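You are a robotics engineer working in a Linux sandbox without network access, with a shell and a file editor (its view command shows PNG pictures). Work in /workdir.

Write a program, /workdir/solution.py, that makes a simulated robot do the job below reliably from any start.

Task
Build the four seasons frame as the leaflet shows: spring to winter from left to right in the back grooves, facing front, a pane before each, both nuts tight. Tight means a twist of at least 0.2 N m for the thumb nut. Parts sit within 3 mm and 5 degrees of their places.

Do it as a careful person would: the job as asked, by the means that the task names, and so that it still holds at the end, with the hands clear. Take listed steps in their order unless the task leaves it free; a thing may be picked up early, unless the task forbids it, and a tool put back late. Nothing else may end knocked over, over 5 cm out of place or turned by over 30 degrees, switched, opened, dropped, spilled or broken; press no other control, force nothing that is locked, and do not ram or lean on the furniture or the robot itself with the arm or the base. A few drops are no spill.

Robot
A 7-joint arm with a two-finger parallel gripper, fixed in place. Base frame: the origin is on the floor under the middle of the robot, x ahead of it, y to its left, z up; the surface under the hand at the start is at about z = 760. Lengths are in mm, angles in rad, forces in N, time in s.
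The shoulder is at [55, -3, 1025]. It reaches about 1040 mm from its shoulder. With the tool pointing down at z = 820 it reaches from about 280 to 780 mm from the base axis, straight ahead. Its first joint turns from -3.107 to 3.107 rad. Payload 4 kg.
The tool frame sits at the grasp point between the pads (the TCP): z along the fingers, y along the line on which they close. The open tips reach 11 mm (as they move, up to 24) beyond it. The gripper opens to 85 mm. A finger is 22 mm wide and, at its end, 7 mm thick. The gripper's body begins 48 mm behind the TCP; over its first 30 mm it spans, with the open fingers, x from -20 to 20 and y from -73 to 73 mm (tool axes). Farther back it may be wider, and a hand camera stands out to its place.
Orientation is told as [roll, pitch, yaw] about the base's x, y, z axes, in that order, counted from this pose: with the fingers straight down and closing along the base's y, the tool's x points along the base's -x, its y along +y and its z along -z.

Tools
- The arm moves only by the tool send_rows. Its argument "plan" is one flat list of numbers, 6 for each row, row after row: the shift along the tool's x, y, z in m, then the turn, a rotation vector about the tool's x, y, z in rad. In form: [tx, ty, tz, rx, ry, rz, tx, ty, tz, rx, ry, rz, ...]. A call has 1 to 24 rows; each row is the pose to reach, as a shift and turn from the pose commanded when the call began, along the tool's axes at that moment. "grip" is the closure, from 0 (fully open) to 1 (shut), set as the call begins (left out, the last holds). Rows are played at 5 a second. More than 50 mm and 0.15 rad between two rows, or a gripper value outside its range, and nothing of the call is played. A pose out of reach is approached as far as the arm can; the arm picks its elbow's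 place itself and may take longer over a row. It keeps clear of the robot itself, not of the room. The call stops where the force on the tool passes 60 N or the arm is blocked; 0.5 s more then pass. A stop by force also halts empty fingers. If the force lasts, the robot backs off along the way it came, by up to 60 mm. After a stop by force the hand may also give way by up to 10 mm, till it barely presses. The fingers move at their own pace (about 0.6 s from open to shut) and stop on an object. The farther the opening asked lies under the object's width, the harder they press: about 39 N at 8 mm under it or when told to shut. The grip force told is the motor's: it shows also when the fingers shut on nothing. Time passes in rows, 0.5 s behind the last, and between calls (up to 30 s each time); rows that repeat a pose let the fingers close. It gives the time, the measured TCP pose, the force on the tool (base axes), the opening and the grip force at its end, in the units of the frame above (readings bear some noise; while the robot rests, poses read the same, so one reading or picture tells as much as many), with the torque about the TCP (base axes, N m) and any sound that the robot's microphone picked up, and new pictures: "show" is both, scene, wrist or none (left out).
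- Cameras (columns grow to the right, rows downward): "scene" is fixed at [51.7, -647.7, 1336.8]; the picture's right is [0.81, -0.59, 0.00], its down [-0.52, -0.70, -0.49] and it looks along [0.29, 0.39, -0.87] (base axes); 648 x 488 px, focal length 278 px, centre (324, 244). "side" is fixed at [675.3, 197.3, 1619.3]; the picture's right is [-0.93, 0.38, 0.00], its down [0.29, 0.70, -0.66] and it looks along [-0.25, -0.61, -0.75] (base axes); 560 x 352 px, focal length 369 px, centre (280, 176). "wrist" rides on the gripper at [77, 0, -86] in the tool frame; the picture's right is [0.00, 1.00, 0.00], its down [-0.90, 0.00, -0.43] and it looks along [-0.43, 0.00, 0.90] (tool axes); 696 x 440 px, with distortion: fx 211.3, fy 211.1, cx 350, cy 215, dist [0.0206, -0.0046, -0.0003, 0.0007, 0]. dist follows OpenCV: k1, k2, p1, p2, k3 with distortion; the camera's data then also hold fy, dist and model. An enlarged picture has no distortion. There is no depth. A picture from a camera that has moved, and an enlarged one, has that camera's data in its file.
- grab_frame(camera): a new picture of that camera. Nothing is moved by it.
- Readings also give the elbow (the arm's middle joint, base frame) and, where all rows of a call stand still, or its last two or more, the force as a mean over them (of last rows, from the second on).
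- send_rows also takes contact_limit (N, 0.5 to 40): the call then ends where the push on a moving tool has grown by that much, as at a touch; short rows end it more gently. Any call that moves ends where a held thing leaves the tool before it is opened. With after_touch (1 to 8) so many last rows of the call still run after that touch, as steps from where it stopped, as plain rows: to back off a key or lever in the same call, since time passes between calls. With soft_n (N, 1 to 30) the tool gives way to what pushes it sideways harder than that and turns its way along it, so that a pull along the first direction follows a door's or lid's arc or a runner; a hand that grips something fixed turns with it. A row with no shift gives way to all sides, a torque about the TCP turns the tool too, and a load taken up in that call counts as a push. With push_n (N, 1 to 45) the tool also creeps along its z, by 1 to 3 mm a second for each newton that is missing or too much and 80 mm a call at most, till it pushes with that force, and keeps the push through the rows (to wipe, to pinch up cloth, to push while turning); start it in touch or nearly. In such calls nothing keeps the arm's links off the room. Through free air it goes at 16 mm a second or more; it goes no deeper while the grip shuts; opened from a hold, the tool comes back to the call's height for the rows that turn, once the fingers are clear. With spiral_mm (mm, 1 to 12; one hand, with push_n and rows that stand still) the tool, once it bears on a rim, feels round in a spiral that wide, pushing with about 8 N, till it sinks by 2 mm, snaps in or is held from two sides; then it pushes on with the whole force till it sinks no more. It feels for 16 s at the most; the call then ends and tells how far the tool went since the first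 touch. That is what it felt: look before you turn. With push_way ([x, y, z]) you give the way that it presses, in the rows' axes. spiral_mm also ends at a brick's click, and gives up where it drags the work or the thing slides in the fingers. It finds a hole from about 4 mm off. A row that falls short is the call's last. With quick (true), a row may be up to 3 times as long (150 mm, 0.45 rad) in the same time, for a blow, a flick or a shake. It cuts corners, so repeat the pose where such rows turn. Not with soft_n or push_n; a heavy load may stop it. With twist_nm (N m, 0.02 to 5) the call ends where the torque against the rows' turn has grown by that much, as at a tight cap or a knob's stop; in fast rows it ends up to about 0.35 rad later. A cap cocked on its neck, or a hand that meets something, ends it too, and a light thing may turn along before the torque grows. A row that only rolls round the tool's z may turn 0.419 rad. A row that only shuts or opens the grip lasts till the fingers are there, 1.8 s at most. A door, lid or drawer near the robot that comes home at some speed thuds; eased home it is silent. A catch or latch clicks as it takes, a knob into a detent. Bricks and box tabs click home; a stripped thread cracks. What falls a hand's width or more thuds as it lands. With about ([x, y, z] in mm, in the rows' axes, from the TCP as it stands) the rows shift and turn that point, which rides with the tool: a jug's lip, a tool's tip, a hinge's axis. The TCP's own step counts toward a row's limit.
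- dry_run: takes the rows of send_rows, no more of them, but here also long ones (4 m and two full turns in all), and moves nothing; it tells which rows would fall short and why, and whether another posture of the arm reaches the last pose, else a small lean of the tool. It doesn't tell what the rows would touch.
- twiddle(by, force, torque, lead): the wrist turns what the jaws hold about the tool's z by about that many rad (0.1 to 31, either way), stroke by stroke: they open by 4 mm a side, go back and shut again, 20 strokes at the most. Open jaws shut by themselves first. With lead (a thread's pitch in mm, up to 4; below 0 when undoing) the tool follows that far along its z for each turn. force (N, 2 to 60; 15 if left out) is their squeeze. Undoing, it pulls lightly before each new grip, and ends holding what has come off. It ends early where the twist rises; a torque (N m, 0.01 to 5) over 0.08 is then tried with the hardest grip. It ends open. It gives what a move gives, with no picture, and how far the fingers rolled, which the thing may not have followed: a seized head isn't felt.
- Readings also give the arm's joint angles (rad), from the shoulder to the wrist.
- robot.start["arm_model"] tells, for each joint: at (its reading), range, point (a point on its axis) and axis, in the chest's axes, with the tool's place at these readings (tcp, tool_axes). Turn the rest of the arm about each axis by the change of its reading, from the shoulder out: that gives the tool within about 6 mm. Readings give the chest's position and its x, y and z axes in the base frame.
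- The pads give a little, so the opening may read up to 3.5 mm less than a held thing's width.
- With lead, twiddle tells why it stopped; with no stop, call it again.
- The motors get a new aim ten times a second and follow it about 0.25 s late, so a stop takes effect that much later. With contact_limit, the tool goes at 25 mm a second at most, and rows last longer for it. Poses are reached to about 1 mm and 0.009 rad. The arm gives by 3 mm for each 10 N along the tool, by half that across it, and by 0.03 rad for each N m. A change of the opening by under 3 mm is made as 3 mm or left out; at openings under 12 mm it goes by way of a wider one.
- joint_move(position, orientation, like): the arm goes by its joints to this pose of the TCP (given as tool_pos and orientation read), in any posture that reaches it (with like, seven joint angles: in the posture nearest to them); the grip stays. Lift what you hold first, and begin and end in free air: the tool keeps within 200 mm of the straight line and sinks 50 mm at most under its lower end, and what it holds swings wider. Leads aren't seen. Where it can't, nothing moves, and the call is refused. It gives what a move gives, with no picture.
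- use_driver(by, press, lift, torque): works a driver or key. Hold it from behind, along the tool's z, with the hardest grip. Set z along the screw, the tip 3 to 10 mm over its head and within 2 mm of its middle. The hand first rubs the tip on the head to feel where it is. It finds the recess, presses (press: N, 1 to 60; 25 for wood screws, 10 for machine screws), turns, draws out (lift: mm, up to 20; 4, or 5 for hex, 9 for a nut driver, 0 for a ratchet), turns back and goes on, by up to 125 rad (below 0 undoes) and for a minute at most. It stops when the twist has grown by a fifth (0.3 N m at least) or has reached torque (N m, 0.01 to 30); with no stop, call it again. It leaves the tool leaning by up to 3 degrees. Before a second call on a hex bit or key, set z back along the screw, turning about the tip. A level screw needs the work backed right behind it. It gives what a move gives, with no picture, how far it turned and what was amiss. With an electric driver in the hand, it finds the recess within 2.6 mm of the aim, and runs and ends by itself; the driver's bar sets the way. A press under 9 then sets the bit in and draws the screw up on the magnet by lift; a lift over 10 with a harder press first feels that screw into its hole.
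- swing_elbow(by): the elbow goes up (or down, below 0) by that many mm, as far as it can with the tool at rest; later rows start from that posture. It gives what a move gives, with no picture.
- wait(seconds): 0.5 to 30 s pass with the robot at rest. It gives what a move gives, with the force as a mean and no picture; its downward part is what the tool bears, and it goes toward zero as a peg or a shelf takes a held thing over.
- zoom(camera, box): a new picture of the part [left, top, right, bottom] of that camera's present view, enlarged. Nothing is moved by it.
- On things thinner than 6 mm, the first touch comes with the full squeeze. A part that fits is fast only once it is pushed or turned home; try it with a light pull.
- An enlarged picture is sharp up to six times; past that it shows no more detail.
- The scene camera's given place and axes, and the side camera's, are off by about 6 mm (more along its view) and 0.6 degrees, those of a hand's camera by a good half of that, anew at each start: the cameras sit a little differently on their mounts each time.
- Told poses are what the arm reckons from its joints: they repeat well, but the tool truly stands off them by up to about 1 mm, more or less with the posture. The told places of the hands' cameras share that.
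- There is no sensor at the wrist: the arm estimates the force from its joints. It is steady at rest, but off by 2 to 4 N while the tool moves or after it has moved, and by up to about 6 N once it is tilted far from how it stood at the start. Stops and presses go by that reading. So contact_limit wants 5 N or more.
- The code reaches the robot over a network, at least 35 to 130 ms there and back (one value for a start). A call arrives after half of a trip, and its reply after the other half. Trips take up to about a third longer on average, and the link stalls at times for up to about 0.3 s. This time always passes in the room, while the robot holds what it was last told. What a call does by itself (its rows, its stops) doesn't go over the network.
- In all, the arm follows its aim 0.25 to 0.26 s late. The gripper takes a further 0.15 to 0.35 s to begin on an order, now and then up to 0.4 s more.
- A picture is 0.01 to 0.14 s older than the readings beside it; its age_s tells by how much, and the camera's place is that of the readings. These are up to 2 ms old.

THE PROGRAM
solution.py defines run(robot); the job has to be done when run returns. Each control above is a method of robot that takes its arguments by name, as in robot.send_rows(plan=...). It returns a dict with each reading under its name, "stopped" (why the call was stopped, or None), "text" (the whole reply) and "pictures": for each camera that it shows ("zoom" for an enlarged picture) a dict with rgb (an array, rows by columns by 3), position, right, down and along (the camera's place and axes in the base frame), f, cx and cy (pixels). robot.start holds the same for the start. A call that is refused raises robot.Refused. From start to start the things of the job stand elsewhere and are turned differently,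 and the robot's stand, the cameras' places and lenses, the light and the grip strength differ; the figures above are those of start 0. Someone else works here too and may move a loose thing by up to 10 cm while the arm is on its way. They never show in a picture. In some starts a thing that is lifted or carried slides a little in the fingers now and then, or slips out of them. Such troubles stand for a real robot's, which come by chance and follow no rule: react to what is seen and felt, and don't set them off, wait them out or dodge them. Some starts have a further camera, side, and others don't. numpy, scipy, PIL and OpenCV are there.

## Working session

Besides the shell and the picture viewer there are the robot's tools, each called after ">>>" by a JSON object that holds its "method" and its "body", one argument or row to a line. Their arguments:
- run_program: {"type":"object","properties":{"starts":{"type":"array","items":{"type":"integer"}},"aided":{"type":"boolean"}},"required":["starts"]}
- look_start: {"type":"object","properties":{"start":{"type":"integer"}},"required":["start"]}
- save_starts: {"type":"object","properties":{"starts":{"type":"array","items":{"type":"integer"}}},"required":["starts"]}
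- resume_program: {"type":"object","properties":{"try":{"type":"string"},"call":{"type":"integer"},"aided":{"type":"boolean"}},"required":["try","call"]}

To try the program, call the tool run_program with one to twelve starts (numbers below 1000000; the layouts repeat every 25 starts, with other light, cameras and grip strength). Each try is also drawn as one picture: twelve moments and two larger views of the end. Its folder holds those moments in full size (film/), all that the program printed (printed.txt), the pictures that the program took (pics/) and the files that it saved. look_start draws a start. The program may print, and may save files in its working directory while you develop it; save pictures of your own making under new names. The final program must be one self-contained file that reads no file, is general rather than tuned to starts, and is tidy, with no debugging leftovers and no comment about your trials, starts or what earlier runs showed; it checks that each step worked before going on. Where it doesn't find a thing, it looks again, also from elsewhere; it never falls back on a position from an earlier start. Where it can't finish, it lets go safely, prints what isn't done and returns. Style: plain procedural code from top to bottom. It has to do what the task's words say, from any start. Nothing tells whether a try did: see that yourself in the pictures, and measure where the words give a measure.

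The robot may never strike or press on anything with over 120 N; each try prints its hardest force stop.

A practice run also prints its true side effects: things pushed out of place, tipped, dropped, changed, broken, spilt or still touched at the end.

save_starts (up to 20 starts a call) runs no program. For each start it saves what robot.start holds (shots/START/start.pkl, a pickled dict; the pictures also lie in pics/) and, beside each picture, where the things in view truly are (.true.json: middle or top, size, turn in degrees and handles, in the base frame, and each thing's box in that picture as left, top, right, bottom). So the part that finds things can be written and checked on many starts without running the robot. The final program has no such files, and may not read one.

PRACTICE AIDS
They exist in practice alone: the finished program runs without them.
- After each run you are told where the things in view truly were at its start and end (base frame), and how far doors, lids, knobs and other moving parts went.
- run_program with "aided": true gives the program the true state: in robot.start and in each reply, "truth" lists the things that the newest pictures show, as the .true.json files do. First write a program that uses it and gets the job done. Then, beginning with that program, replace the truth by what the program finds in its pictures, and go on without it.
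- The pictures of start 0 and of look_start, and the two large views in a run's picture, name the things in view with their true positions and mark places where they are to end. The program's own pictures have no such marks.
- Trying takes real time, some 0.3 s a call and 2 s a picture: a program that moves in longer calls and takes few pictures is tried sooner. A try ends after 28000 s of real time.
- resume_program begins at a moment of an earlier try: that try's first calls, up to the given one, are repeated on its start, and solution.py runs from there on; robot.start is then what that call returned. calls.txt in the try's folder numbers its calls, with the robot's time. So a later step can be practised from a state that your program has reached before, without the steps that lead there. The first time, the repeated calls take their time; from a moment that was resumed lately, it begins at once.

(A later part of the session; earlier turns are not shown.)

```bash
cd /workdir && cat dev/p5_job.py
```

```text
# ---------------------------------------------------------------- fitting the parts into the frame

def sight_base(job, part, x):
    return sight_under_hand(job, part, "base", [(x + dx, y, z) for dx in (-70, 70) for y in (-34, 34) for z in (0, 60)])


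def insert_post(job, part):
    x = part["seat"][0, 3]
    sy = 1 if x >= 0 else -1
    for sx in (1, -1, 1, -1):
        held = measure_held(job, part, job["base"] @ pose((x, 21, 0)) @ QUARTER_TURN, 2.5)
        mouth = sight_base(job, part, x) @ pose((x, 0, 0)) @ QUARTER_TURN
        if enter_corner_first(job, held, mouth, (8 * sx, 3 * sy, 0), 0.35, (-0.21 * sy, 0.09 * sx, 0), 2.6):
            follow(job, [raised(job["aim"], -TENON)], 2, contact_limit=12)
            trace(job, 'home', inv(mouth) @ job["tool"] @ held)
            if height_over(job, held, mouth) < 1.5 - TENON:
                release(job, 28)
                part["set down"] = True
                glide(job, [raised(job["tool"], 70)])
                return
    raise Setback("a post did not go into its mortise")


def insert_plate(job, part, twin, slack):
    """Slides a picture or a pane, turned as twin says, down its grooves as far as the hand has room, and lets go."""
    x, y = part["seat"][:2, 3]
    inward, opening = -np.sign(x), job["hold width"] + PLAY
    for side, slack in ((-inward, slack), (inward, slack), (-inward, 3.0), (inward, 3.0)):
        held = measure_held(job, part, job["base"] @ pose((x + inward * PITCH / 2, 0, POST_TOP)) @ twin, slack) @ twin
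        base = sight_base(job, part, x)
        mouth = base @ pose((x, y, POST_TOP))
        if enter_corner_first(job, held, mouth, (side * PLATE_WIDTH / 2, 0, 0), 0.7, (0, side * 0.14, 0), 4.0):
            tools = [raised(job["tool"], -depth) for depth in np.arange(height_over(job, held, base) + 3)]
            gaps = hand_gaps(tools, opening, placed_boxes(assembly(job, "base"), base)).min(1)
            sink = np.sum(np.minimum.accumulate(gaps) > 2.5)
            start = job["tool"][2, 3]
            follow(job, [raised(job["aim"], -sink)], 5, contact_limit=10)
            trace(job, 'home', inv(base @ part["seat"]) @ job["tool"] @ held)
            if start - job["tool"][2, 3] > sink - 5:
                release(job, opening + 1)
                part.update({"last seen": base @ part["seat"] @ twin, "set down": True})
                draw_back(job)
                return
    raise Setback("a %s did not go into its grooves" % part["name"])


def lay_rail(job, part):
    """Measures the rail and the base with the rail held aside, where it hides nothing, and lowers it onto the studs."""
    for _ in range(4):
        travel(job, job["base"] @ pose((0, -70, STUD_TOP + 22)) @ inv(job["held"]))
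        view = look(job, apply(job["tool"] @ job["held"], [(x, y, 10) for x in (50, 142) for y in (-20, 20)]))
        held = job["held"] = fit([in_hand(job, view)], RAIL, job["held"], (3, 0.4, 2, 0.006, 0.02, 0.008))["frame"]
        debug('truth', truth_in(job, part, job['tool'] @ held))
        base = sight_base(job, part, 75)
        glide(job, [raised(base, STUD_TOP + 16) @ inv(held)], 20)
        align(job, raised(base, STUD_TOP + 3) @ inv(held), held[:3, 3])
        trace(job, 'aligned', inv(base) @ job["tool"] @ held)
        follow(job, [raised(job["aim"], POST_TOP - STUD_TOP - 6)], 1.5, contact_limit=8)
        trace(job, 'home', inv(base) @ job["tool"] @ held)
        if height_over(job, held, base) < POST_TOP + 5:
            release(job, 46)
            part["set down"] = True
            glide(job, [raised(job["tool"], 50), camera_pose(job, apply(base, (30, -90, 330)), heading(base))])
            return
    raise Setback("the rail did not go onto the studs")


def at_seat(job, part, frame):
    """Whether a part with this pose is in its seat."""
    twins = part["model"]["twins"][:{"picture": 1, "post": 2}.get(part["name"], 4)]
    misses = [difference(job["base"] @ part["seat"], frame @ twin) for twin in twins]
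    return any(np.abs(miss[:3]).max() < 2.4 and np.abs(miss[3:]).max() < 0.06 for miss in misses)


def looks_seated(job, part):
    """Looks at a part's seat from where the hand is, and tells whether the part is in it."""
    frame = job["base"] @ part["seat"]
    view = look(job, corners(part["model"], frame))
    boxes = known_boxes(job, part)
    found = fit([view], part["model"], frame, (1, 1, 0.6 if part["name"] == "rail" else 3, 0.01, 0.01, 0.01), boxes)
    debug('seated', difference(frame, found["frame"]).round(3), truth_in(job, part, frame), likeness(part, [view], frame, boxes) if part["name"] == "picture" else '')
    if part["name"] == "picture" and likeness(part, [view], frame, boxes) < 0.5:
        return False
    return found["quality"] > 0.35 and at_seat(job, part, found["frame"])


def fit_part(job, part):
    """One attempt at a post, picture, pane or the rail, wherever it is. Tells whether it is now in its seat."""
    if part["seat"] is None:
        read_seasons(job)
    frame = sight_stored(job, part) if part["state"] == "stored" else find_loose(job, part)
    for other in [part] if part["name"] == "picture" else job["parts"]:
        if other["name"] == part["name"] and other["state"] != "built" and at_seat(job, other, frame):
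            part["seat"], other["seat"] = other["seat"], part["seat"]
            return True
    if part["name"] != "picture" and abs(wrap(heading(frame) - bearing(frame))) > 2.5:
        frame = frame @ part["model"]["twins"][1]
    grasp = usual_grasp(job, part, frame) if len(part["tried"]) < 2 else None
    if grasp is None:
        make_handy(job, part, frame)
        return False
    take(job, part, frame, grasp, USUAL_GRIPS[part["name"]][1])
    if part["name"] == "post":
        insert_post(job, part)
    elif part["name"] == "rail":
        lay_rail(job, part)
    else:
        insert_plate(job, part, np.eye(4), 0.6)
        travel(job, camera_pose(job, apply(job["base"], (part["seat"][0, 3] + 30, -90, 250)), heading(job["base"])))
    return looks_seated(job, part)


# ---------------------------------------------------------------- the thumb nuts

def nut_grasp(job, part, nut, spots):
    """The best tool pose on a nut's wheel, or None. It is chosen so that the hand can then tip the nut upright."""
    axis = apply(nut, [(0, 0, -z) for z in np.arange(0.5, WHEEL_HEIGHT)])
    tip, floor = fingertip(2 * NUT_RADIUS), corners(NUT, nut)[:, 2].min()
    tools, costs = [], []
    for turn, pitch, aside, lift in product(np.radians(range(-160, 161, 10)), np.radians(range(-44, 45, 4)),
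                                            (0, -7, 7), (0, 3)):
        tool = tool_pose(axis.mean(0), bearing(nut) + turn, pitch) @ pose((aside, 0, NUT_GRIP - WHEEL_HEIGHT / 2 - tip))
        if abs(tool[:3, 1] @ nut[:3, 2]) < 0.2:
            tool = raised(tool, lift + max(floor + 1.5 - apply(tool, [(-11, 0, tip), (11, 0, tip)])[:, 2].min(), 0))
            held, line = inv(tool) @ nut, apply(inv(tool), axis)
            covered = np.sum((np.abs(line[:, 0]) < 10.5) & (line[:, 2] < tip - 0.5))
            slant = np.arctan2(held[0, 2], -held[2, 2])
            if covered >= 3:
                tools.append(tool)
                costs.append(0.1 * abs(turn) + 0.2 * abs(aside) + 20 * abs(held[1, 2]) + 20 / covered
                             + 10 * (abs(slant) > 0.05) + 25 * abs(slant - np.clip(slant, *NUT_PITCHES)))
    costs += grasp_costs(job, tools, 2 * NUT_RADIUS, known_boxes(job) + nut_boxes(spots)) + repeat_costs(part, tools)
    return tools[np.argmin(costs)] if np.isfinite(costs.min()) and len(part["tried"]) < 4 else None


def take_nut(job, part):
    """Grips a loose nut by its wheel and tells whether it is held squarely. If not, it is left lying more handily."""
    nut, spots = find_nut(job)
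    debug('nut', 'lean %.0f' % np.degrees(lean(nut)), nut_middle(nut).round(1), truth_in(job, job['part'], nut))
    grasp = nut_grasp(job, part, nut, spots)
    if grasp is None:
        shove(job, part, nut)
        return False
    travel(job, within_reach(job, grasp @ pose((0, 0, -APPROACH))), grip=closure(2 * NUT_RADIUS + PLAY))
    found = fit([look(job, around(nut_middle(nut), 25))], NUT, nut, (1, 1, 0.5, 0.01, 0.01, 0), known_boxes(job))
    if found["count"] > 20 and found["quality"] < 0.3:
        part["tried"].append(grasp)
        raise Setback("a thumb nut is no longer where it was")
    close_on(job, part, grasp, 2 * NUT_RADIUS)
    held = inv(job["tool"]) @ nut
    trace(job, 'gripped', held)
    job.update({"held": held, "hold width": 2 * NUT_RADIUS - 2})
    glide(job, [raised(job["aim"], 20)], 10)
    if lean(nut) > 0.05 or -held[2, 2] < np.cos(0.05):
        lay_nut_flat(job, spots)
        return False
    job["held"] = pose((held[0, 3], 0, held[2, 3]), np.diag([1.0, -1, -1]))
    return True


def stud_top(job, part):
    return job["base"] @ pose((part["seat"][0, 3], 0, STUD_TOP))


def set_nut_on_stud(job, part):
    for _ in range(5):
        hover = raised(stud_top(job, part), NUT_HEIGHT + 32) @ inv(job["held"])
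        travel(job, hover)
        view = look(job, around(apply(job["tool"] @ job["held"], (0, 0, 0)), 20))
        held = job["held"] = fit([in_hand(job, view)], NUT, job["held"], (2, 0.5, 1.2, 0.01, 0.05, 0))["frame"]
        sight_base(job, part, part["seat"][0, 3] - 20)
        stud = stud_top(job, part)
        align(job, raised(stud, NUT_HEIGHT + 4) @ inv(held), held[:3, 3])
        trace(job, 'aligned', inv(stud) @ job['tool'] @ held)
        touch(job, 14)
        trace(job, 'touched', inv(stud) @ job['tool'] @ held)
        if height_over(job, held, stud) > NUT_HEIGHT - 2:
            follow(job, [job["aim"]] * 2, push_n=8, spiral_mm=2.5)
            job["aim"] = job["tool"]
            trace(job, 'felt', inv(stud) @ job['tool'] @ held)
        if height_over(job, held, stud) < NUT_HEIGHT - 2:
            job["held"] = None
            return
    raise Setback("a thumb nut did not go onto its stud")


def twiddle(job, angle, torque, **options):
    """Turns the nut between the fingers down its thread. Tells whether the twist rose before the angle was done."""
    reply = note(job, job["robot"].twiddle(by=angle, lead=THREAD_PITCH, torque=torque, **options))
    job["aim"] = job["tool"]
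    return "twist" in str(reply["stopped"])


def over_stud(job, part, height):
    """The tool pose that grips a nut whose top is this high above its stud's top."""
    stud = stud_top(job, part)
    return tool_pose(apply(stud, (0, 0, height + fingertip(2 * NUT_RADIUS) - NUT_GRIP)), heading(stud))


def nut_height(job, part):
    """Looks at a stud from above. Tells how far its nut's top lies over its own, or None if it has no nut."""
    stud = stud_top(job, part)
    travel(job, over_stud(job, part, NUT_HEIGHT + 22), grip=closure(44))
    found = fit([look(job, around(stud[:3, 3], 28))], NUT, raised(stud, 7), (0.5, 0.5, 4, 0.005, 0.005, 0))
    debug('nut height', found["frame"][2, 3] - stud[2, 3])
    return found["frame"][2, 3] - stud[2, 3] if found["quality"] > 0.35 else None


def screw_down(job, part, stopped):
    """Turns the nut on a stud down until it bears on the rail, then tightens it. Tells whether that worked."""
    for _ in range(8):
        height = nut_height(job, part)
        if height is None:
            return False
        glide(job, [over_stud(job, part, height + 8)], 15, grip=closure(36))
        align(job, over_stud(job, part, height), (0, 0, fingertip(2 * NUT_RADIUS)))
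        if stopped and height < NUT_TOP - STUD_TOP + 2.2:
            debug('before', truth_nut(job, stud_top(job, part)))
            twiddle(job, 1.0, FINAL_TORQUE, force=60)
            debug('after', truth_nut(job, stud_top(job, part)))
            glide(job, [raised(job["aim"], 50)], grip=closure(44))
            return True
        stopped = twiddle(job, 31.0, RUN_DOWN_TORQUE)
    return False


def fit_nut(job, part):
    """One attempt at a thumb nut. Tells whether it is now tight."""
    if part["state"] == "stored" or nut_height(job, part) is None:
        if not take_nut(job, part):
            return False
        part["state"] = "loose"
        set_nut_on_stud(job, part)
        twiddle(job, 6.0, RUN_DOWN_TORQUE)
    return screw_down(job, part, False)


# ---------------------------------------------------------------- the whole job

def find_work(job):
    """Finds the base and the boards, and calibrates the hand's camera on the base."""
    for _ in range(3):
        try:
            job["missing"] = list(ASSEMBLIES)
            survey(job)
            if job["base"][:2, 1] @ job["base"][:2, 3] < 0:
                job["base"] = turned_round(job["base"])
            calibrate(job)
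            debug('calib', difference(np.eye(4), job["correction"]).round(4), job["base"][:3, 3], np.degrees(heading(job["base"])))
            return
        except Setback as trouble:
            print("Setback:", trouble)
    raise Setback("the kit was not found")


def install(job, part):
    """Works at one part until it is in its place, starting afresh from what is seen after each setback."""
    job["part"] = part
    for _ in range(18):
        try:
            if job["missing"]:
                survey(job)
            if fit_nut(job, part) if part["name"] == "nut" else fit_part(job, part):
                part["state"] = "built"
                checkpoint(job)
                return
        except (Setback, job["robot"].Refused) as trouble:
            print("Setback:", trouble)
            let_go(job)
        checkpoint(job)
    raise Setback("a %s could not be fitted" % part["name"])


def build(job):
    """Fits all parts in order, then tightens the first nut once more, since the second has drawn the rail down."""
    for part in job["parts"]:
        if part["state"] != "built":
            install(job, part)
    job["parts"][-2]["state"] = "loose"
    install(job, job["parts"][-2])


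def run(robot):
    start = robot.start
    job = {"robot": robot, "parts": kit_parts(), "held": None, "correction": np.eye(4),
           "lens": start["pictures"]["wrist"],
           "shoulder": np.add(start["arm_model"]["point"][1], start["chest position"])}
    note(job, start)
    job["aim"] = job["tool"]
    job["mount"] = inv(job["tool"]) @ picture_frame(job["lens"])
    try:
        find_work(job)
        checkpoint(job)
        build(job)
        print("The frame is built and both nuts are tight.")
    except (Setback, robot.Refused) as trouble:
        print("Stopped:", trouble)
        let_go(job)
        print("Not done:", ", ".join(p["name"] for p in job["parts"] if p["state"] != "built"))
```

```bash
cd /workdir && cat dev/p3_find.py
```

```text
# ---------------------------------------------------------------- finding the things

def top_view(view, height, cell, half_size):
    """The view's features redrawn on a level plane below its camera, and that map's corner."""
    corner = view["frame"][:2, 3] - half_size
    steps = np.arange(0, 2 * half_size, cell)
    points = np.stack(np.broadcast_arrays(corner[0] + steps, corner[1] + steps[:, None], height), axis=-1)
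    seen = in_sight(view, points, [])
    return sample(view["features"], project(view, points)), seen, corner


def rectangles(view, height, length, width, tint, cell=3.0, half_size=660.0, count=4):
    """The likeliest poses of a level rectangle of this size, judged by the contrast along its sides.

    tint weighs brightness, redness and yellowness so that the rectangle stands out from its ground.
    """
    chart, seen, corner = top_view(view, height, cell, half_size)
    seen = cv2.erode(seen.astype(np.uint8), np.ones((7, 7), np.uint8))
    chart = cv2.GaussianBlur(chart @ np.array(tint, np.float32), (0, 0), 1.2)
    slope_y, slope_x = (np.gradient(chart, axis=a) * seen for a in (0, 1))
    size = len(chart)
    spans = (int(round(length / cell / 2)), int(round(width / cell / 2)))
    candidates = []
    for angle in np.radians(np.arange(0, 180, 2)):
        warp = cv2.getRotationMatrix2D((size / 2, size / 2), np.degrees(angle), 1)
        cos, sin = float(np.cos(angle)), float(np.sin(angle))
        score = 0
        for axis, slope in enumerate((cos * slope_x + sin * slope_y, cos * slope_y - sin * slope_x)):
            window = (1, spans[1]) if axis == 0 else (spans[0], 1)
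            side = cv2.blur(cv2.warpAffine(slope / (np.abs(slope) + 0.04), warp, (size, size)), window)
            for sign in (-1, 1):
                for along in (-spans[1 - axis] // 2, spans[1 - axis] // 2):
                    score = score + sign * np.roll(side, (sign * spans[axis], along), (1 - axis, axis))
        peaks = (score == cv2.dilate(score, np.ones((15, 15), np.uint8))) & (score > max(2.0, 0.7 * score.max()))
        for row, column in np.argwhere(peaks):
            spot = corner + cell * cv2.invertAffineTransform(warp) @ (column, row, 1)
            candidates.append((score[row, column], pose((*spot, height), rot_z(angle))))
    chosen = []
    for _, frame in sorted(candidates, key=lambda c: -c[0]):
        if len(chosen) < count and all(np.linalg.norm(frame[:2, 3] - f[:2, 3]) > width / 2 for f in chosen):
            chosen.append(frame)
    return chosen


def assembly(job, name, without=None):
    """The model of the base or of a board with the parts that are on it now."""
    parts = [p for p in job["parts"] if p is not without]
    if name == "base":
        return combined((BASE, np.eye(4)), *[(p["model"], p["seat"]) for p in parts if p["state"] == "built"])
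    return combined((ASSEMBLIES[name], np.eye(4)),
                    *[(p["model"], p["place"]) for p in parts if p["board"] == name and p["state"] == "stored"])


def known_boxes(job, without=None):
    """The boxes of the table, and of the base and the boards with all that is on them."""
    table = (job["base"], np.array([(-700, 700), (-175, 600), (-BASE_HEIGHT - 40, -BASE_HEIGHT)]))
    return [table] + [box for name in ASSEMBLIES for box in placed_boxes(assembly(job, name, without), job[name])]


def survey_pose(direction, radius=450.0, height=420.0):
    """A high pose from which the hand's camera looks straight down."""
    return tool_pose((radius * np.cos(direction), radius * np.sin(direction), TABLE_Z + height), direction, 0.44)


def find_assembly(job, name, view):
    """The pose of the base or of a board in a survey view, or None."""
    shape = assembly(job, name)
    height = TABLE_Z + (BASE_HEIGHT if name == "base" else BOARD_HEIGHT)
    length, width = 2 * shape["edges"][:4, 0, :2].max(0)
    best = {"quality": 0.0}
    guesses = rectangles(view, height, length, width, (0, -0.5, -0.5) if name == "base" else (-1, 0, 0))
    for guess in ([job[name]] if name in job else []) + guesses:
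        close = look(job, corners(shape, guess))
        for frame in (guess, turned_round(guess)):
            found = fit([close], shape, frame, (6, 6, 3, 0.004, 0.004, 0.025))
            if found["count"] > 30 and found["quality"] > best["quality"]:
                best = found
        if best["quality"] > (0.33 if name in job else 0.4):
            return levelled(best["frame"], height)
    return None


def survey(job):
    """Finds the base and the boards that are missing, from above and if need be from several places."""
    missing = job["missing"]
    for direction, radius in ((-0.75, 450), (-0.35, 480), (-1.15, 480), (-0.75, 350), (0.05, 450), (-1.5, 450)):
        travel(job, survey_pose(direction, radius), grip=0.0)
        view = look(job)
        for name in list(missing):
            frame = find_assembly(job, name, view)
            if frame is not None:
                reversed_ = name in job and frame[:2, 0] @ job[name][:2, 0] < 0
                job[name] = turned_round(frame) if reversed_ else frame
                missing.remove(name)
        if not missing:
            return
    raise Setback("the %s was not found" % " and the ".join(missing))


def sight_assembly(job, name, views, spread, others=()):
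    """Measures the base or a board anew in some views. Tells whether it is still about where it was."""
    found = fit(views, assembly(job, name), job[name], spread, others)
    if found["quality"] > 0.3 and found["quality"] * found["count"] > 6:
        job[name] = levelled(found["frame"], job[name][2, 3])
        return True
    return False


def gone(job, name):
    """Notes that the base or a board has to be sought anew, and gives the setback to raise."""
    job["missing"] = [name]
    return Setback("the %s is not where it was" % name)


def calibrate(job):
    """Views the base from several sides, and works out its pose and how the hand's camera truly sits."""
    base = job["base"]
    sightings = []
    for spot, turn, pitch in (((0, 0, 230), 1.57, 0.0), ((0, 0, 175), 3.0, 0.0), ((0, -60, 190), 1.57, -0.35),
                              ((-70, 0, 160), 0.0, 0.0), ((40, 0, 175), -0.9, 0.0), ((-30, 0, 260), 0.0, 0.3),
                              ((60, 0, 170), 0.0, -0.3)):
        azimuth = heading(job["base"]) + turn
        glide(job, [tool_pose(apply(base, spot), azimuth, pitch)])
        view = look(job, corners(BASE, base))
        found = fit([view], BASE, base, (5, 5, 3, 0.008, 0.008, 0.015))
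        if found["quality"] > 0.35:
            sightings.append((view, found))
    if len(sightings) < 5:
        raise Setback("the base was not seen well enough")

    def misses(x):
        parts = [x / (3, 3, 3, 0.006, 0.006, 0.006, 10, 10, 0.5, 0.001, 0.001, 0.1)]
        for view, found in sightings:
            pieces = found["pieces"]
            seen = project(dict(view, frame=shifted(view["frame"], x[:6])), apply(shifted(base, x[6:]), pieces["points"]))
            miss = ((seen - found["matches"]) * pieces["normal"]).sum(1) / pieces["scale"]
            parts.append(miss * np.sqrt(found["support"]) / 0.5)
        return np.concatenate(parts)

    x = least_squares(misses, np.zeros(12), loss="soft_l1", x_scale="jac").x
    job["correction"] = shifted(job["correction"], x[:6])
    job["base"] = levelled(shifted(base, x[6:]), base[2, 3])


def patch_colour(view, frame, xs, zs):
    """The median colour of a patch on a picture's face."""
    grid = np.stack(np.broadcast_arrays(np.array(xs, float), -1.5, np.array(zs, float)[:, None]), axis=-1)
    return np.median(sample(view["rgb"], project(view, apply(frame, grid))).reshape(-1, 3), axis=0) + 1.0


def face_print(view, frame, boxes):
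    """The colours on a grid over a picture's face, and which of them the view shows."""
    points = apply(frame, [(x, -1.6, z) for x in range(-26, 27, 2) for z in range(24, 85, 2)])
    seen = in_sight(view, points, list(boxes) + placed_boxes(PLATE, frame))
    return sample(view["features"], project(view, points)), seen


def likeness(part, views, frame, boxes):
    """How well, up to 1, the views show a picture's face with the picture in this pose."""
    best = 0.0
    for view in views:
        colours, seen = face_print(view, frame, boxes)
        if seen.mean() > 0.4:
            first, second = (c[seen] - c[seen].mean(0) for c in (colours, part["print"]))
            best = max(best, np.sum(first * second) / (np.linalg.norm(first) * np.linalg.norm(second) + 1e-6))
    return best


def read_seasons(job):
    """Looks at the pictures from their front, names each by the colour of its tree and gives it its seat."""
    pictures = [p for p in job["parts"] if p["name"] == "picture"]
    shape = assembly(job, "plate board")
    for board in (job["plate board"], turned_round(job["plate board"])):
        travel(job, camera_pose(job, apply(board, (48, -170, 330)), heading(job["base"])))
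        board = fit([look(job, corners(shape, board))], shape, board, (6, 6, 3, 0.002, 0.002, 0.012))["frame"]
        frames = [board @ p["place"] for p in pictures]
        view = look(job, np.concatenate([corners(PLATE, f) for f in frames]))
        trees = np.log([patch_colour(view, f, range(-13, 14), range(48, 71))
                        / patch_colour(view, f, (-26, -25, -24, 24, 25, 26), range(45, 81)) for f in frames])
        gaps = trees[:, None] - np.log(list(SEASONS.values()))
        gaps = np.linalg.norm(gaps - 0.7 * gaps.mean(2, keepdims=True), axis=2)
        rows, columns = linear_sum_assignment(gaps)
        debug('season gaps', gaps.round(2).tolist())
        if gaps[rows, columns].mean() < 0.3:
            job["plate board"] = levelled(board, job["plate board"][2, 3])
            for picture, frame, column in zip(pictures, frames, columns):
                picture.update(season=list(SEASONS)[column], seat=pose((BAYS[column], GROOVE_Y, 0)))
                picture["print"] = face_print(view, frame, [])[0]
            return
    raise Setback("the pictures could not be told apart")


def sight_stored(job, part):
    """Looks at a part on its board from close by and tells its pose."""
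    name = part["board"]
    frame = facing_out(job[name] @ part["place"]) if part["name"] == "rail" else job[name] @ part["place"]
    eye = np.r_[apply(frame, (50, -45, 0))[:2], TABLE_Z + 270]
    travel(job, camera_pose(job, eye, heading(frame)), grip=closure(50))
    view = look(job, corners(part["model"], frame), 30)
    place = inv(job[name]) @ frame
    if not sight_assembly(job, name, [view], (4, 4, 2, 0.002, 0.002, 0.012)):
        raise gone(job, name)
    part.update({"state": "loose", "last seen": job[name] @ place})
    found = fit([view], part["model"], part["last seen"], (0.7, 0.5, 0.4, 0.015, 0.004, 0.01), known_boxes(job))
    return found["frame"] if found["quality"] > 0.3 else find_loose(job, part)


def facing_out(frame):
    """The pose, turned round if need be, so that its x axis leads away from the robot."""
    return frame if frame[:2, 0] @ frame[:2, 3] > 0 else turned_round(frame)


def post_end_for_end(views, frame, boxes):
    """A post's pose with its tenon at the right end. Only its short edges tell the ends apart."""
    short = dict(POST, edges=POST["edges"][np.linalg.norm(POST["edges"][:, 1] - POST["edges"][:, 0], axis=1) < 50])
    fits = [fit(views, short, frame @ twin @ pose((0, 0, shift)), (0.3, 0.3, 3, 0.003, 0.003, 0.01), boxes)
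            for twin in POST["twins"][::2] for shift in (-TENON, 0, TENON)]
    debug('ends', [(round(f["quality"], 2), f["count"]) for f in fits])
    return max(fits, key=lambda f: evidence(f) * (corners(POST, f["frame"])[:, 2].min() > TABLE_Z - 4))["frame"]


def twin_of(part, views, frame, boxes):
    """Among the poses that look alike in outline, the one that a part most likely has."""
    frames = [frame @ twin for twin in part["model"]["twins"]]
    if part["name"] == "post":
        return post_end_for_end(views, frame, boxes)
    if part["name"] != "picture":
        return max(frames, key=lambda f: f[2, 2])
    scores = [likeness(part, views, f, boxes) for f in frames]
    debug('likeness', np.round(scores, 2))
    if max(scores) > 0.5:
        return frames[np.argmax(scores)]
    eye = np.mean([view["frame"][:3, 3] for view in views], axis=0)
    hidden = [f for f in frames if apply(inv(f), eye)[1] > -70]
    last = part["last seen"]
    return min(hidden, key=lambda f: np.linalg.norm((f - last)[:2, 3]) + f[2, 3] - 20 * f[:3, 1] @ last[:3, 1])


def resting(shape, frame, boxes):
    """The nearest pose in which a part touches the table, base or board close under it without sinking in."""
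    slabs = [box for box in boxes if np.ptp(box[1], axis=1)[:2].min() > 60]
    spread = np.array([1, 1, 1, 0.03, 0.03, 0.03])
    points, middle = bulk_points(shape), pose(shape["bulk"].mean(1))
    up = frame[2, :3]
    slant = np.cross(np.round(up), up)
    if np.linalg.norm(slant) < 0.05 and np.abs(up).max() > 0.99:
        frame = frame @ middle @ pose(axes=rot(slant)) @ inv(middle)

    def misses(step):
        gaps = box_gaps(apply(shifted(frame, step * spread), points), slabs)
        return np.r_[step, 3 * np.minimum(gaps, 0), 3 * np.clip(gaps.min(), 0, 4)]

    return shifted(frame, least_squares(misses, np.zeros(6), max_nfev=30).x * spread)


def is_vacant(job, part, frame):
    """Whether a part can have this pose: it does not run through known things, nor is it where one of its like is."""
    shape = part["model"]
    middle, ends = shape["bulk"].mean(1), list(product(*shape["bulk"]))
    for other in job["parts"]:
        if other["model"] is shape and other["state"] != "loose":
            built = other["state"] == "built"
            known = job["base"] @ other["seat"] if built else job[other["board"]] @ other["place"]
            if cdist(apply(frame, ends), apply(known, ends)).min(1).max() < (5 if built else 14):
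                return False
    inside = apply(frame, middle + 0.3 * (bulk_points(shape) - middle))
    return np.mean(box_gaps(inside, known_boxes(job)[1:]) < 0) < 0.3


def empty_slots(job, part):
    """The poses that a part would have in each empty mortise, groove or holder that it fits."""
    alike = [p for p in job["parts"] if p["model"] is part["model"]]
    return ([job["base"] @ p["seat"] for p in alike if p["state"] != "built"]
            + [job[p["board"]] @ p["place"] for p in alike if p["state"] != "stored"])


def sight_loose(job, part, guesses):
    """Looks closely where a loose part is thought to be and tells its pose, or None if it isn't there."""
    shape = part["model"]
    zone = np.concatenate([corners(shape, guesses[0] @ twin) for twin in shape["twins"]])
    height = max(290, zone[:, 2].max() - TABLE_Z + 170)
    views = look_around(job, zone, ((-60, -70), (-60, 70), (60, 0)), height, 0.2)
    boxes = known_boxes(job)
    sizes = np.ptp(shape["bulk"], axis=1)
    spread = np.r_[np.maximum(3, sizes / 45), np.where(sizes == sizes.max(), 0.08, 3 / sizes.max())]
    twins = shape["twins"][::2] if part["name"] == "post" else shape["twins"][:1]
    fits = [fit(views, shape, guess @ twin, share * spread, boxes)
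            for guess, twin, share in product(guesses, twins, (1, 0.25))]
    fits = [f for f in fits if is_vacant(job, part, f["frame"])]
    if not fits:
        return None
    found = fit(views, shape, max(fits, key=evidence)["frame"], spread / 3, boxes)
    if found["quality"] < 0.37 or found["count"] < 30:
        return None
    return resting(shape, twin_of(part, views, found["frame"], boxes), boxes)


def search_around(job, part, spot):
    """Looks for a loose part round a spot, first widely and then closely where it seems to be. Tells its pose or None."""
    shape = part["model"]
    zone = np.r_[spot[:2], TABLE_Z + 20] + [(x, y, 0) for x in (-130, 130) for y in (-130, 130)]
    views = look_around(job, zone, ((-120, -110), (-120, 110), (10, 0)), 350, 0.44)
    for name in ASSEMBLIES:
        sight_assembly(job, name, views, (4, 4, 1, 0.002, 0.002, 0.012))
    boxes = known_boxes(job)
    guesses = [g for g in search_views(views, shape, boxes) + empty_slots(job, part) if is_vacant(job, part, g)]
    fits = sorted((fit(views, shape, g, (1, 1, 1, 0.015, 0.015, 0.015), boxes) for g in guesses), key=evidence)
    debug('ranked', [(f["frame"][:3, 3].round().tolist(), round(float(f["quality"]), 2), f["count"]) for f in fits[::-1][:5]])
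    guesses = [f["frame"] for f in fits[::-1] if f["quality"] > 0.25]
    for _ in range(2):
        if not guesses:
            break
        middles = carried(guesses, shape["bulk"].mean(1)[None])[:, 0]
        near = np.linalg.norm(middles - middles[0], axis=1) < 40
        frame = sight_loose(job, part, np.array(guesses)[near][:4])
        if frame is not None:
            return frame
        guesses = list(np.array(guesses)[~near])
    return None


def find_loose(job, part):
    """The pose of a part that is out of its place: it is sought where it was last, then all over the work."""
    frame = sight_loose(job, part, [part["last seen"]]) if part.pop("set down", False) else None
    spots = [part["last seen"][:3, 3]] + [apply(job["base"], (x, y, 0)) for y in (-40, 130) for x in (0, -270, 270)]
    while frame is None:
        if not spots:
            raise Setback("a %s was not found" % part["name"])
        frame = search_around(job, part, spots.pop(0))
    part["last seen"] = frame
    debug('found', part['name'], truth_in(job, part, frame))
    return frame


def brass_spots(view, height, cell=1.5, half_size=390.0):
    """Places of nut-sized spots that are yellower or shine brighter than all round them, the clearest first."""
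    chart, seen, corner = top_view(view, height, cell, half_size)
    shifts = [(round(22 / cell * np.sin(a)), round(22 / cell * np.cos(a))) for a in np.arange(12) * np.pi / 6]
    score = 0
    for tint in ((0, 0.3, 1), (0.5, 0, -0.5)):
        level = cv2.GaussianBlur(chart @ np.array(tint, np.float32), (0, 0), 4.5 / cell)
        ring = np.sort([np.roll(level, shift, (0, 1)) for shift in shifts], axis=0)[-3]
        score = np.maximum(score, cv2.GaussianBlur(level - ring, (0, 0), 3 / cell) * seen)
    peaks = np.argwhere((score == cv2.dilate(score, np.ones((21, 21), np.uint8))) & (score > 0.12))
    peaks = sorted(peaks, key=lambda p: -score[tuple(p)])[:6]
    debug('spots', [((corner + cell * p[::-1]).round().tolist(), round(float(score[tuple(p)]), 2)) for p in peaks])
    return [np.r_[corner + cell * p[::-1], height] for p in peaks]


def match_nut(job, views, centre):
    """The pose of a nut with its middle near centre, or None. It may lean, and lie either way up.

    Its outline alone hardly tells which way up it is, so a pose also has to rest on what is under it.
    """
    boxes = known_boxes(job)

    def match(guess, slack, give):
        found = fit(views, NUT, guess, (slack, slack, slack, give, give, 0))
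        found = fit(views, NUT, found["frame"], (1, 1, 1, give / 2, give / 2, 0))
        gap = box_gaps(corners(NUT, found["frame"]), boxes).min()
        score = found["quality"] + 0.1 * (give < 0.1) - 0.1 * np.clip(abs(gap) - 1, 0, 3) * (len(views) > 1)
        return score * (found["count"] > 24), found["frame"]

    def best_of(turns, give):
        guesses = [pose(centre, rot(turn)) @ pose((0, 0, NUT_HEIGHT / 2)) for turn in turns]
        frame = max((match(guess, 3, give) for guess in guesses), key=lambda m: m[0])[1]
        return [match(frame @ twin, 1, give) for twin in NUT["twins"][::2]]

    matches = best_of([(0, 0, 0), (np.pi, 0, 0)], 0.005)
    if max(score for score, _ in matches) < 0.62:
        leaning = best_of([tilt * rot_z(k * np.pi / 4)[0] for tilt in (0.3, 0.9, 1.5) for k in range(8)], 0.2)
        matches += [(score, frame) for score, frame in leaning if abs(frame[2, 2]) < 0.99]
    debug('matches', [(round(float(q), 2), round(np.degrees(lean(f)))) for q, f in matches])
    return max(matches + [(0.4, None)], key=lambda m: m[0])[1]


def nut_middle(frame):
    return apply(frame, (0, 0, -NUT_HEIGHT / 2))


def around(point, radius):
    return point + radius * np.r_[np.eye(3), -np.eye(3)]


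def sight_nut(job, centre):
    """Looks at a nut from two sides and tells its pose, or None if there is none."""
    height = max(265, centre[2] - TABLE_Z + 170)
    return match_nut(job, look_around(job, around(centre, 22), ((35, -60), (35, 60)), height, 0.0), centre)


def nut_spots(job, view):
    """Where the middles of loose nuts may be: on the table, a board, the base or the rail."""
    boxes, eye = known_boxes(job), view["frame"][:3, 3]
    studs = apply(job["base"], [(x, 0, 0) for x in (-STUD_X, STUD_X)])
    spots = []
    for spot in brass_spots(view, TABLE_Z + 13):
        for height in (NUT_TOP + BASE_HEIGHT - 3, BASE_HEIGHT + 9, 13):
            centre = eye + (spot - eye) * (eye[2] - TABLE_Z - height) / (eye[2] - spot[2])
            if box_gaps(centre - (0, 0, 13), boxes) < 1 and in_sight(view, centre, boxes):
                if cdist([centre[:2]], studs[:, :2]).min() > 12:
                    spots.append(centre)
                break
    return spots


def find_nut(job):
    """The pose of a loose nut, and the places of other spots that may be nuts."""
    eyes = [apply(job["post board"], spot) for spot in ((-20, -60, 330), (-80, -20, 400), (-20, 60, 400))]
    eyes += [apply(job["base"], (x, y, 380)) for x, y in ((80, -90), (80, 90), (-150, -90), (-150, 90), (420, -60))]
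    for eye in eyes:
        travel(job, camera_pose(job, eye, np.arctan2(eye[1], eye[0]), 0.3), grip=0.0)
        spots = nut_spots(job, look(job))
        for centre in spots:
            frame = match_nut(job, [look(job, around(centre, 25))], centre)
            if frame is not None:
                frame = sight_nut(job, nut_middle(frame))
                if frame is not None:
                    return frame, [s for s in spots if s is not centre]
                break
    raise Setback("a thumb nut was not found")
```

```bash
cd /workdir && cat dev/lg.py; python3 dev/lg.py 027 235 0 2000 all | grep -E '# found|# regrasp|# pinch|# drag|Setback|! drop|# seated|# nut lean' | cut -c1-220 | head -60
```

```text
import sys,re,glob
run,s,a,b=sys.argv[1],sys.argv[2],int(sys.argv[3]),int(sys.argv[4])
L=open(glob.glob('/workdir/runs/%s_start%s/log.txt'%(run,s))[0]).read().split('\n')
call=0; buf=[]; out=[]
for l in L:
    buf.append(l)
    m=re.match(r'== checkpoint call (\d+)',l)
    if m or l is L[-1]:
        c=int(m[1]) if m else 99999
        if a<c and call<b: out+=buf
        buf=[]; call=c
prev=None
for i,l in enumerate(out):
    if re.match(r' *# [01]\.\d+ \[',l) or 'as much as was asked' in l or '# plan' in l or re.search(r'call \d+\] *$',l): continue
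    m=re.match(r'\s+fit\d+ (\S+)',l)
    if m and m[1] in('sight_assembly','<listcomp>','find_assembly') and len(sys.argv)<6: continue
    l=re.sub(r'\[ +','[',l); l=re.sub(r' +',' ',l).replace('. ',' ').replace('.]',']').replace('-0 ','0 ')
    print(l[:170])
! drop 0 post 0.2 [29]
Setback: a post slipped out of the fingers [31]
 # found post ('frame post', array([0.7, 0.2, -0.8]), -138.0, 90)
 # regrasp 24 tool z [0 0.01 -1 ] rest [[1.0, 0.0, 0.0], [-58.0, -100.0, -13.0]] [0 0 -1]
 # found post ('frame post', array([0 , 0.2, 0.2]), 149.0, 90)
 # regrasp 24 tool z [-0.49 0 -0.87] rest [[0.0, 0.0, 1.0], [-80.0, -85.0, -20.0]] [0.87 0 -0.5 ]
 # found post ('frame post', array([-1 , 0 , 0.4]), 45.0, 0)
 # seated [0.006 0.151 -0.649 0.003 -0.003 0.001] ('frame post', array([-0.4, -0.7, 0 ]), 45.0, 0) 
 # seated [0.192 -0.102 -0.692 0 -0.003 -0.001] ('frame post', array([-0.4, -0.9, 0 ]), -135.0, 0) 
 # seated [0.264 0.487 -0.733 0 -0.002 0.001] ('frame post', array([-0.1, 0.4, 0 ]), -135.0, 0) 
 # seated [0.206 0.807 0.56 0.007 0.001 0.001] ('summer picture', array([0.3, 0.9, 0 ]), -135.0, 0) 0.87719727
! drop 4 picture 0.9 [202]
Setback: a picture slipped out of the fingers [204]
 # found picture ('winter picture', array([0.1, -0.7, 0.2]), -130.0, 58)
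 # regrasp 3 tool z [-0.47 0.06 -0.88] rest [[0.0, 0.0, 1.0], [95.1, 4.8, 60.0]] [0.5 0 -0.87]
 # found picture ('winter picture', array([-0.5, -0.3, 0 ]), -134.0, 0)
 # seated [0.194 -0.139 -0.345 0.002 0.003 -0.003] ('spring picture', array([0.8, -0.3, 0 ]), -135.0, 0) 0.8975049
! drop 6 picture 0.5 [281]
Setback: a picture slipped out of the fingers [283]
 # found picture ('winter picture', array([-0.1, 2.8, 0.2]), -134.0, 0)
 # regrasp 3 tool z [0 -0.07 -1 ] rest [[0.0, 0.0, 1.0], [31.7, 4.8, 60.0]] [0 0 -1]
 # found picture ('winter picture', array([-0.8, -0.4, 0 ]), -136.0, 0)
 # seated [-0.579 0.196 -1.069 -0.001 -0.003 -0.006] ('clear pane', array([-0.5, -0.1, 0 ]), -136.0, 0) 
Setback: a pane slipped out of the fingers [376]
 # found pane ('clear pane', array([0.5, 0.3, 0.2]), -44.0, 90)
 # regrasp 3 tool z [-0.69 -0.42 -0.59] rest [[0.0, 0.0, -1.0], [31.7, -4.8, 146.0]] [-0.71 0 -0.71]
 # found pane ('clear pane', array([0.4, -1 , 0 ]), -136.0, 180)
! drop 9 pane 0.5 [427]
Setback: a pane slipped out of the fingers [429]
 # found pane ('clear pane', array([0.2, 1.1, -0.5]), -47.0, 90)
 # regrasp 3 tool z [0.49 -0.01 -0.87] rest [[0.0, 0.0, 1.0], [-31.7, -4.8, 60.0]] [0.87 0 -0.5 ]
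Setback: the base is not where it was [457]
Setback while letting go: the base is not where it was [465]
 # found pane ('clear pane', array([0 , -0.9, -0.4]), 45.0, 72)
 # regrasp 56.0 tool z [0 0.3 -0.95] rest [[1.0, -0.3, 0.0], [-9.4, 12.7, 89.5]] [0 0 -1]
 # found pane ('clear pane', array([0.7, 0.6, -0.4]), -63.0, 90)
 # regrasp 56.0 tool z [-0.83 0.26 -0.5 ] rest [[0.0, 0.0, -1.0], [-31.7, -4.8, 146.0]] [0 0.5 -0.87]
 # found pane ('clear pane', array([-0.8, 1.1, 0 ]), 44.0, 0)
! drop 10 pane 0.4 [559]
Setback: a pane slipped out of the fingers [561]
 # found pane ('clear pane', array([0.4, -0.3, 0 ]), -137.0, 0)
 # seated [0.091 0.132 -1.281 -0.001 -0.001 0.002] ('clear pane', array([-0.1, -0.4, 0 ]), -136.0, 0) 
 # seated [-0.001 0.705 -0.531 -0.003 0.002 0 ] ('top rail', array([-0.3, 0.7, 0 ]), -136.0, 0) 
 # nut lean 0 [176.3 -496.3 774.7] ('thumb nut', array([-0.3, 0.3, -0.7]), -54.0, 0)
Setback: a nut slipped out of the fingers [627]
 # nut lean 0 [176.7 -496.2 774.4] ('thumb nut', array([-0.7, 0.2, -0.4]), -89.0, 0)
 # nut lean 0 [130.9 -528.9 774.4] ('thumb nut', array([-0.9, -0.1, -0.4]), 129.0, 0)
! drop 13 nut 0.0 [666]
Setback: a nut slipped out of the fingers [668]
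 # nut lean 0 [131.3 -528.5 774.9] ('thumb nut', array([-0.3, 0.5, -0.9]), 144.0, 0)
Setback: a nut slipped out of the fingers [686]
 # nut lean 180 [168.1 -520.9 774 ] ('thumb nut', array([-0.1, 0.1, 0 ]), 63.0, 180)
 # nut lean 90 [236.7 -616.6 779.8] ('thumb nut', array([0.3, 0.6, -0.1]), -126.0, 90)
 # nut lean 0 [230.3 -615.5 775.3] ('thumb nut', array([-0.3, 0.5, -1.3]), -166.0, 0)
```

```bash
cd /workdir && python3 dev/lg.py 027 235 275 340 all | cut -c1-200 | head -90
```

```text
 fit109 sight_assembly q=0.58 n=123 [635.4 -185.6 767.5] yaw -136.7 lean 0.1 d [0 -0.2 -0.5 -0.1 0 -0.1]
 fit110 sight_stored q=0.72 n=31 [667.8 -289.9 767.8] yaw -136.8 lean 0.1 d [0 0.1 -0.2 0.1 0 -0.2]
 gripped t=446 [-0.3 0.1 77.4 179.9 0.2 0 ] F [-0.9, -1.9, 1.3] w 2.8
! drop 6 picture 0.5 [281]
 [450 s, call 282] heard: thud
Setback: a picture slipped out of the fingers [283]
== checkpoint call 286 t 455.3 bbbbbblsssssss
 fit111 sight_assembly q=0.57 n=465 [435.3 -399.8 779.4] yaw -135.1 lean 0.1 d [-0.6 -0.5 -0.6 -0.1 0.1 -0.2]
 fit112 sight_assembly q=0.65 n=30 [240.2 -623.2 767 ] yaw -125.8 lean 0.0 d [-0.9 0 -1 0 0 0 ]
 fit113 sight_assembly q=0.63 n=440 [635.8 -186.1 767.8] yaw -136.7 lean 0.1 d [0 0.6 -0.2 0.1 -0.1 0 ]
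 # ranked [([639.0, -302.0, 810.0], 0.32, 81), ([647.0, -264.0, 864.0], 0.31, 70), ([645.0, -264.0, 866.0], 0.3, 74), ([699.0, -246.0, 810.0], 0.28, 82), ([597.0, -258.0,
 fit114 sight_loose q=0.17 n=209 [640.5 -303.6 809.4] yaw 133.8 lean 89.8 d [-1.2 1.3 0 0.1 0.2 3.2]
 fit115 sight_loose q=0.20 n=242 [639.3 -302.8 809.1] yaw 133.2 lean 90.1 d [-0.9 -0.2 -0.3 0.1 0 0.1]
 fit116 sight_loose q=0.30 n=217 [648.9 -264 864.9] yaw 43.4 lean 160.6 d [1.7 1.8 -0.6 3.8 0.8 0.2]
 fit117 sight_loose q=0.20 n=217 [646.9 -264.6 862.5] yaw 43.4 lean 157.0 d [-0.2 0 1.1 0.2 -0.1 -0.1]
 fit118 sight_loose q=0.29 n=215 [645.7 -267.1 864.9] yaw -136.6 lean 160.6 d [1.7 -1.8 2.2 -3.8 -2.8 -0.2]
 fit119 sight_loose q=0.14 n=216 [644.7 -263.1 866.1] yaw -136.7 lean 157.5 d [-0.2 1.1 -0.4 -0.8 -0.6 -0.9]
 fit120 sight_loose q=0.14 n=195 [702.1 -245.6 809.4] yaw 131.9 lean 89.5 d [-1 -1.1 -2.4 0.1 -1.4 -3.3]
 fit121 sight_loose q=0.15 n=223 [699.4 -246.4 808.4] yaw 131.3 lean 89.2 d [-1.5 0.4 0.1 0.1 -1.1 -0.1]
 fit122 sight_loose q=0.30 n=218 [648.9 -264 864.9] yaw 43.4 lean 160.6 d [0 0 0 0 0 -0]
 fit123 sight_loose q=0.23 n=245 [598.9 -261 812.1] yaw 137.3 lean 89.5 d [0.6 3.2 -0.4 0.1 0.1 6.5]
 fit124 sight_loose q=0.18 n=244 [597.4 -257.9 811.7] yaw 135.9 lean 89.4 d [0.9 -0.1 0.6 0.1 0.3 -0.5]
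 fit125 sight_loose q=0.23 n=245 [599 -260.9 812.1] yaw 137.0 lean 89.6 d [0 0 0.2 0 0 0 ]
 fit126 sight_assembly q=0.53 n=605 [435.4 -400.1 779.4] yaw -135.1 lean 0.1 d [0.2 0.2 -0.6 -0.1 0 0 ]
 fit127 sight_assembly q=0.63 n=73 [240 -624 766.6] yaw -125.7 lean 0.1 d [0.8 0.3 -1.4 0 0 0.1]
 fit128 sight_assembly q=0.54 n=203 [635.8 -185.9 767.6] yaw -136.6 lean 0.1 d [-0.1 -0.1 -0.4 0 0 0.1]
 # ranked [([366.0, -466.0, 781.0], 0.45, 25), ([217.0, -357.0, 807.0], 0.36, 37), ([456.0, -376.0, 780.0], 0.39, 25), ([249.0, -316.0, 726.0], 0.3, 39), ([479.0, -87.0, 
 fit129 sight_loose q=0.68 n=119 [369.4 -473.1 780 ] yaw -134.6 lean 0.1 d [2.6 7.8 -0.3 2.9 0.2 0.4]
 fit130 sight_loose q=0.59 n=136 [367.1 -466.7 780.1] yaw -134.5 lean 4.0 d [-0.2 1.7 -0.5 -1.2 0.2 0.5]
 fit131 sight_loose q=0.61 n=134 [367.8 -466.1 780.1] yaw -134.5 lean 4.0 d [-0.9 0 0 0 -0.1 0 ]
 # likeness [0 0 0 0]
 # found picture ('winter picture', array([-0.1, 2.8, 0.2]), -134.0, 0)
 # regrasp 3 tool z [0 -0.07 -1 ] rest [[0.0, 0.0, 1.0], [31.7, 4.8, 60.0]] [0 0 -1]
 gripped t=511 [0 -0.7 95.4 0.3 179.9 0.3] F [1.0, 0.2, 1.6] w 3.6
 # touch 0.53
 fit132 measure_held q=0.49 n=95 [-0.1 0.3 94.9] yaw 179.3 lean 180.0 d [0 0.3 0 0 0 0.7]
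 # truth ('winter picture', array([0.1, -0.3, -0.4]), -135.0, 0)
 fit133 sight_assembly q=0.37 n=72 [433.7 -398.3 779.9] yaw -135.4 lean 0.0 d [-0.1 -2.4 -0.1 0 0 -0.3]
 aligned t=526 [27.2 0.1 3 0.1 8 -0.2] F [0.5, -0.6, -0.5] w 2.8
 dipped t=527 [26.9 -0.5 -4.5 0 8 -0.2] F [0.8, -0.4, -0.3] w 2.8
 slid t=529 [30.9 0.6 -4.4 0 8.1 0.2] F [1.2, 0.4, -0.3] w 2.8
 upright t=530 [28.5 0.7 -7.3 0.2 -0.2 0.1] F [0.7, -1.2, 0.4] w 2.8
 home t=534 [0.6 1.5 0.5 0.3 -0.2 0.1] F [-1.4, -0.1, 6.6] w 2.8
== checkpoint call 338 t 538.0 bbbbbblsssssss
 fit134 sight_loose q=0.66 n=146 [415 -424.7 780 ] yaw -135.9 lean 0.3 d [0.1 0.9 0 0.1 0.2 -0.5]
 fit135 sight_loose q=0.65 n=150 [415 -424.7 780 ] yaw -135.9 lean 0.2 d [0.2 0.8 0 0.1 0.2 -0.5]
 fit136 sight_loose q=0.64 n=148 [413.8 -425.8 780 ] yaw -135.9 lean 0.2 d [1.7 0 0 0 -0.1 0 ]
 # likeness [0 0.1 0 0 ]
 # found picture ('winter picture', array([-0.8, -0.4, 0 ]), -136.0, 0)
== checkpoint call 344 t 547.3 bbbbbbbsssssss
```

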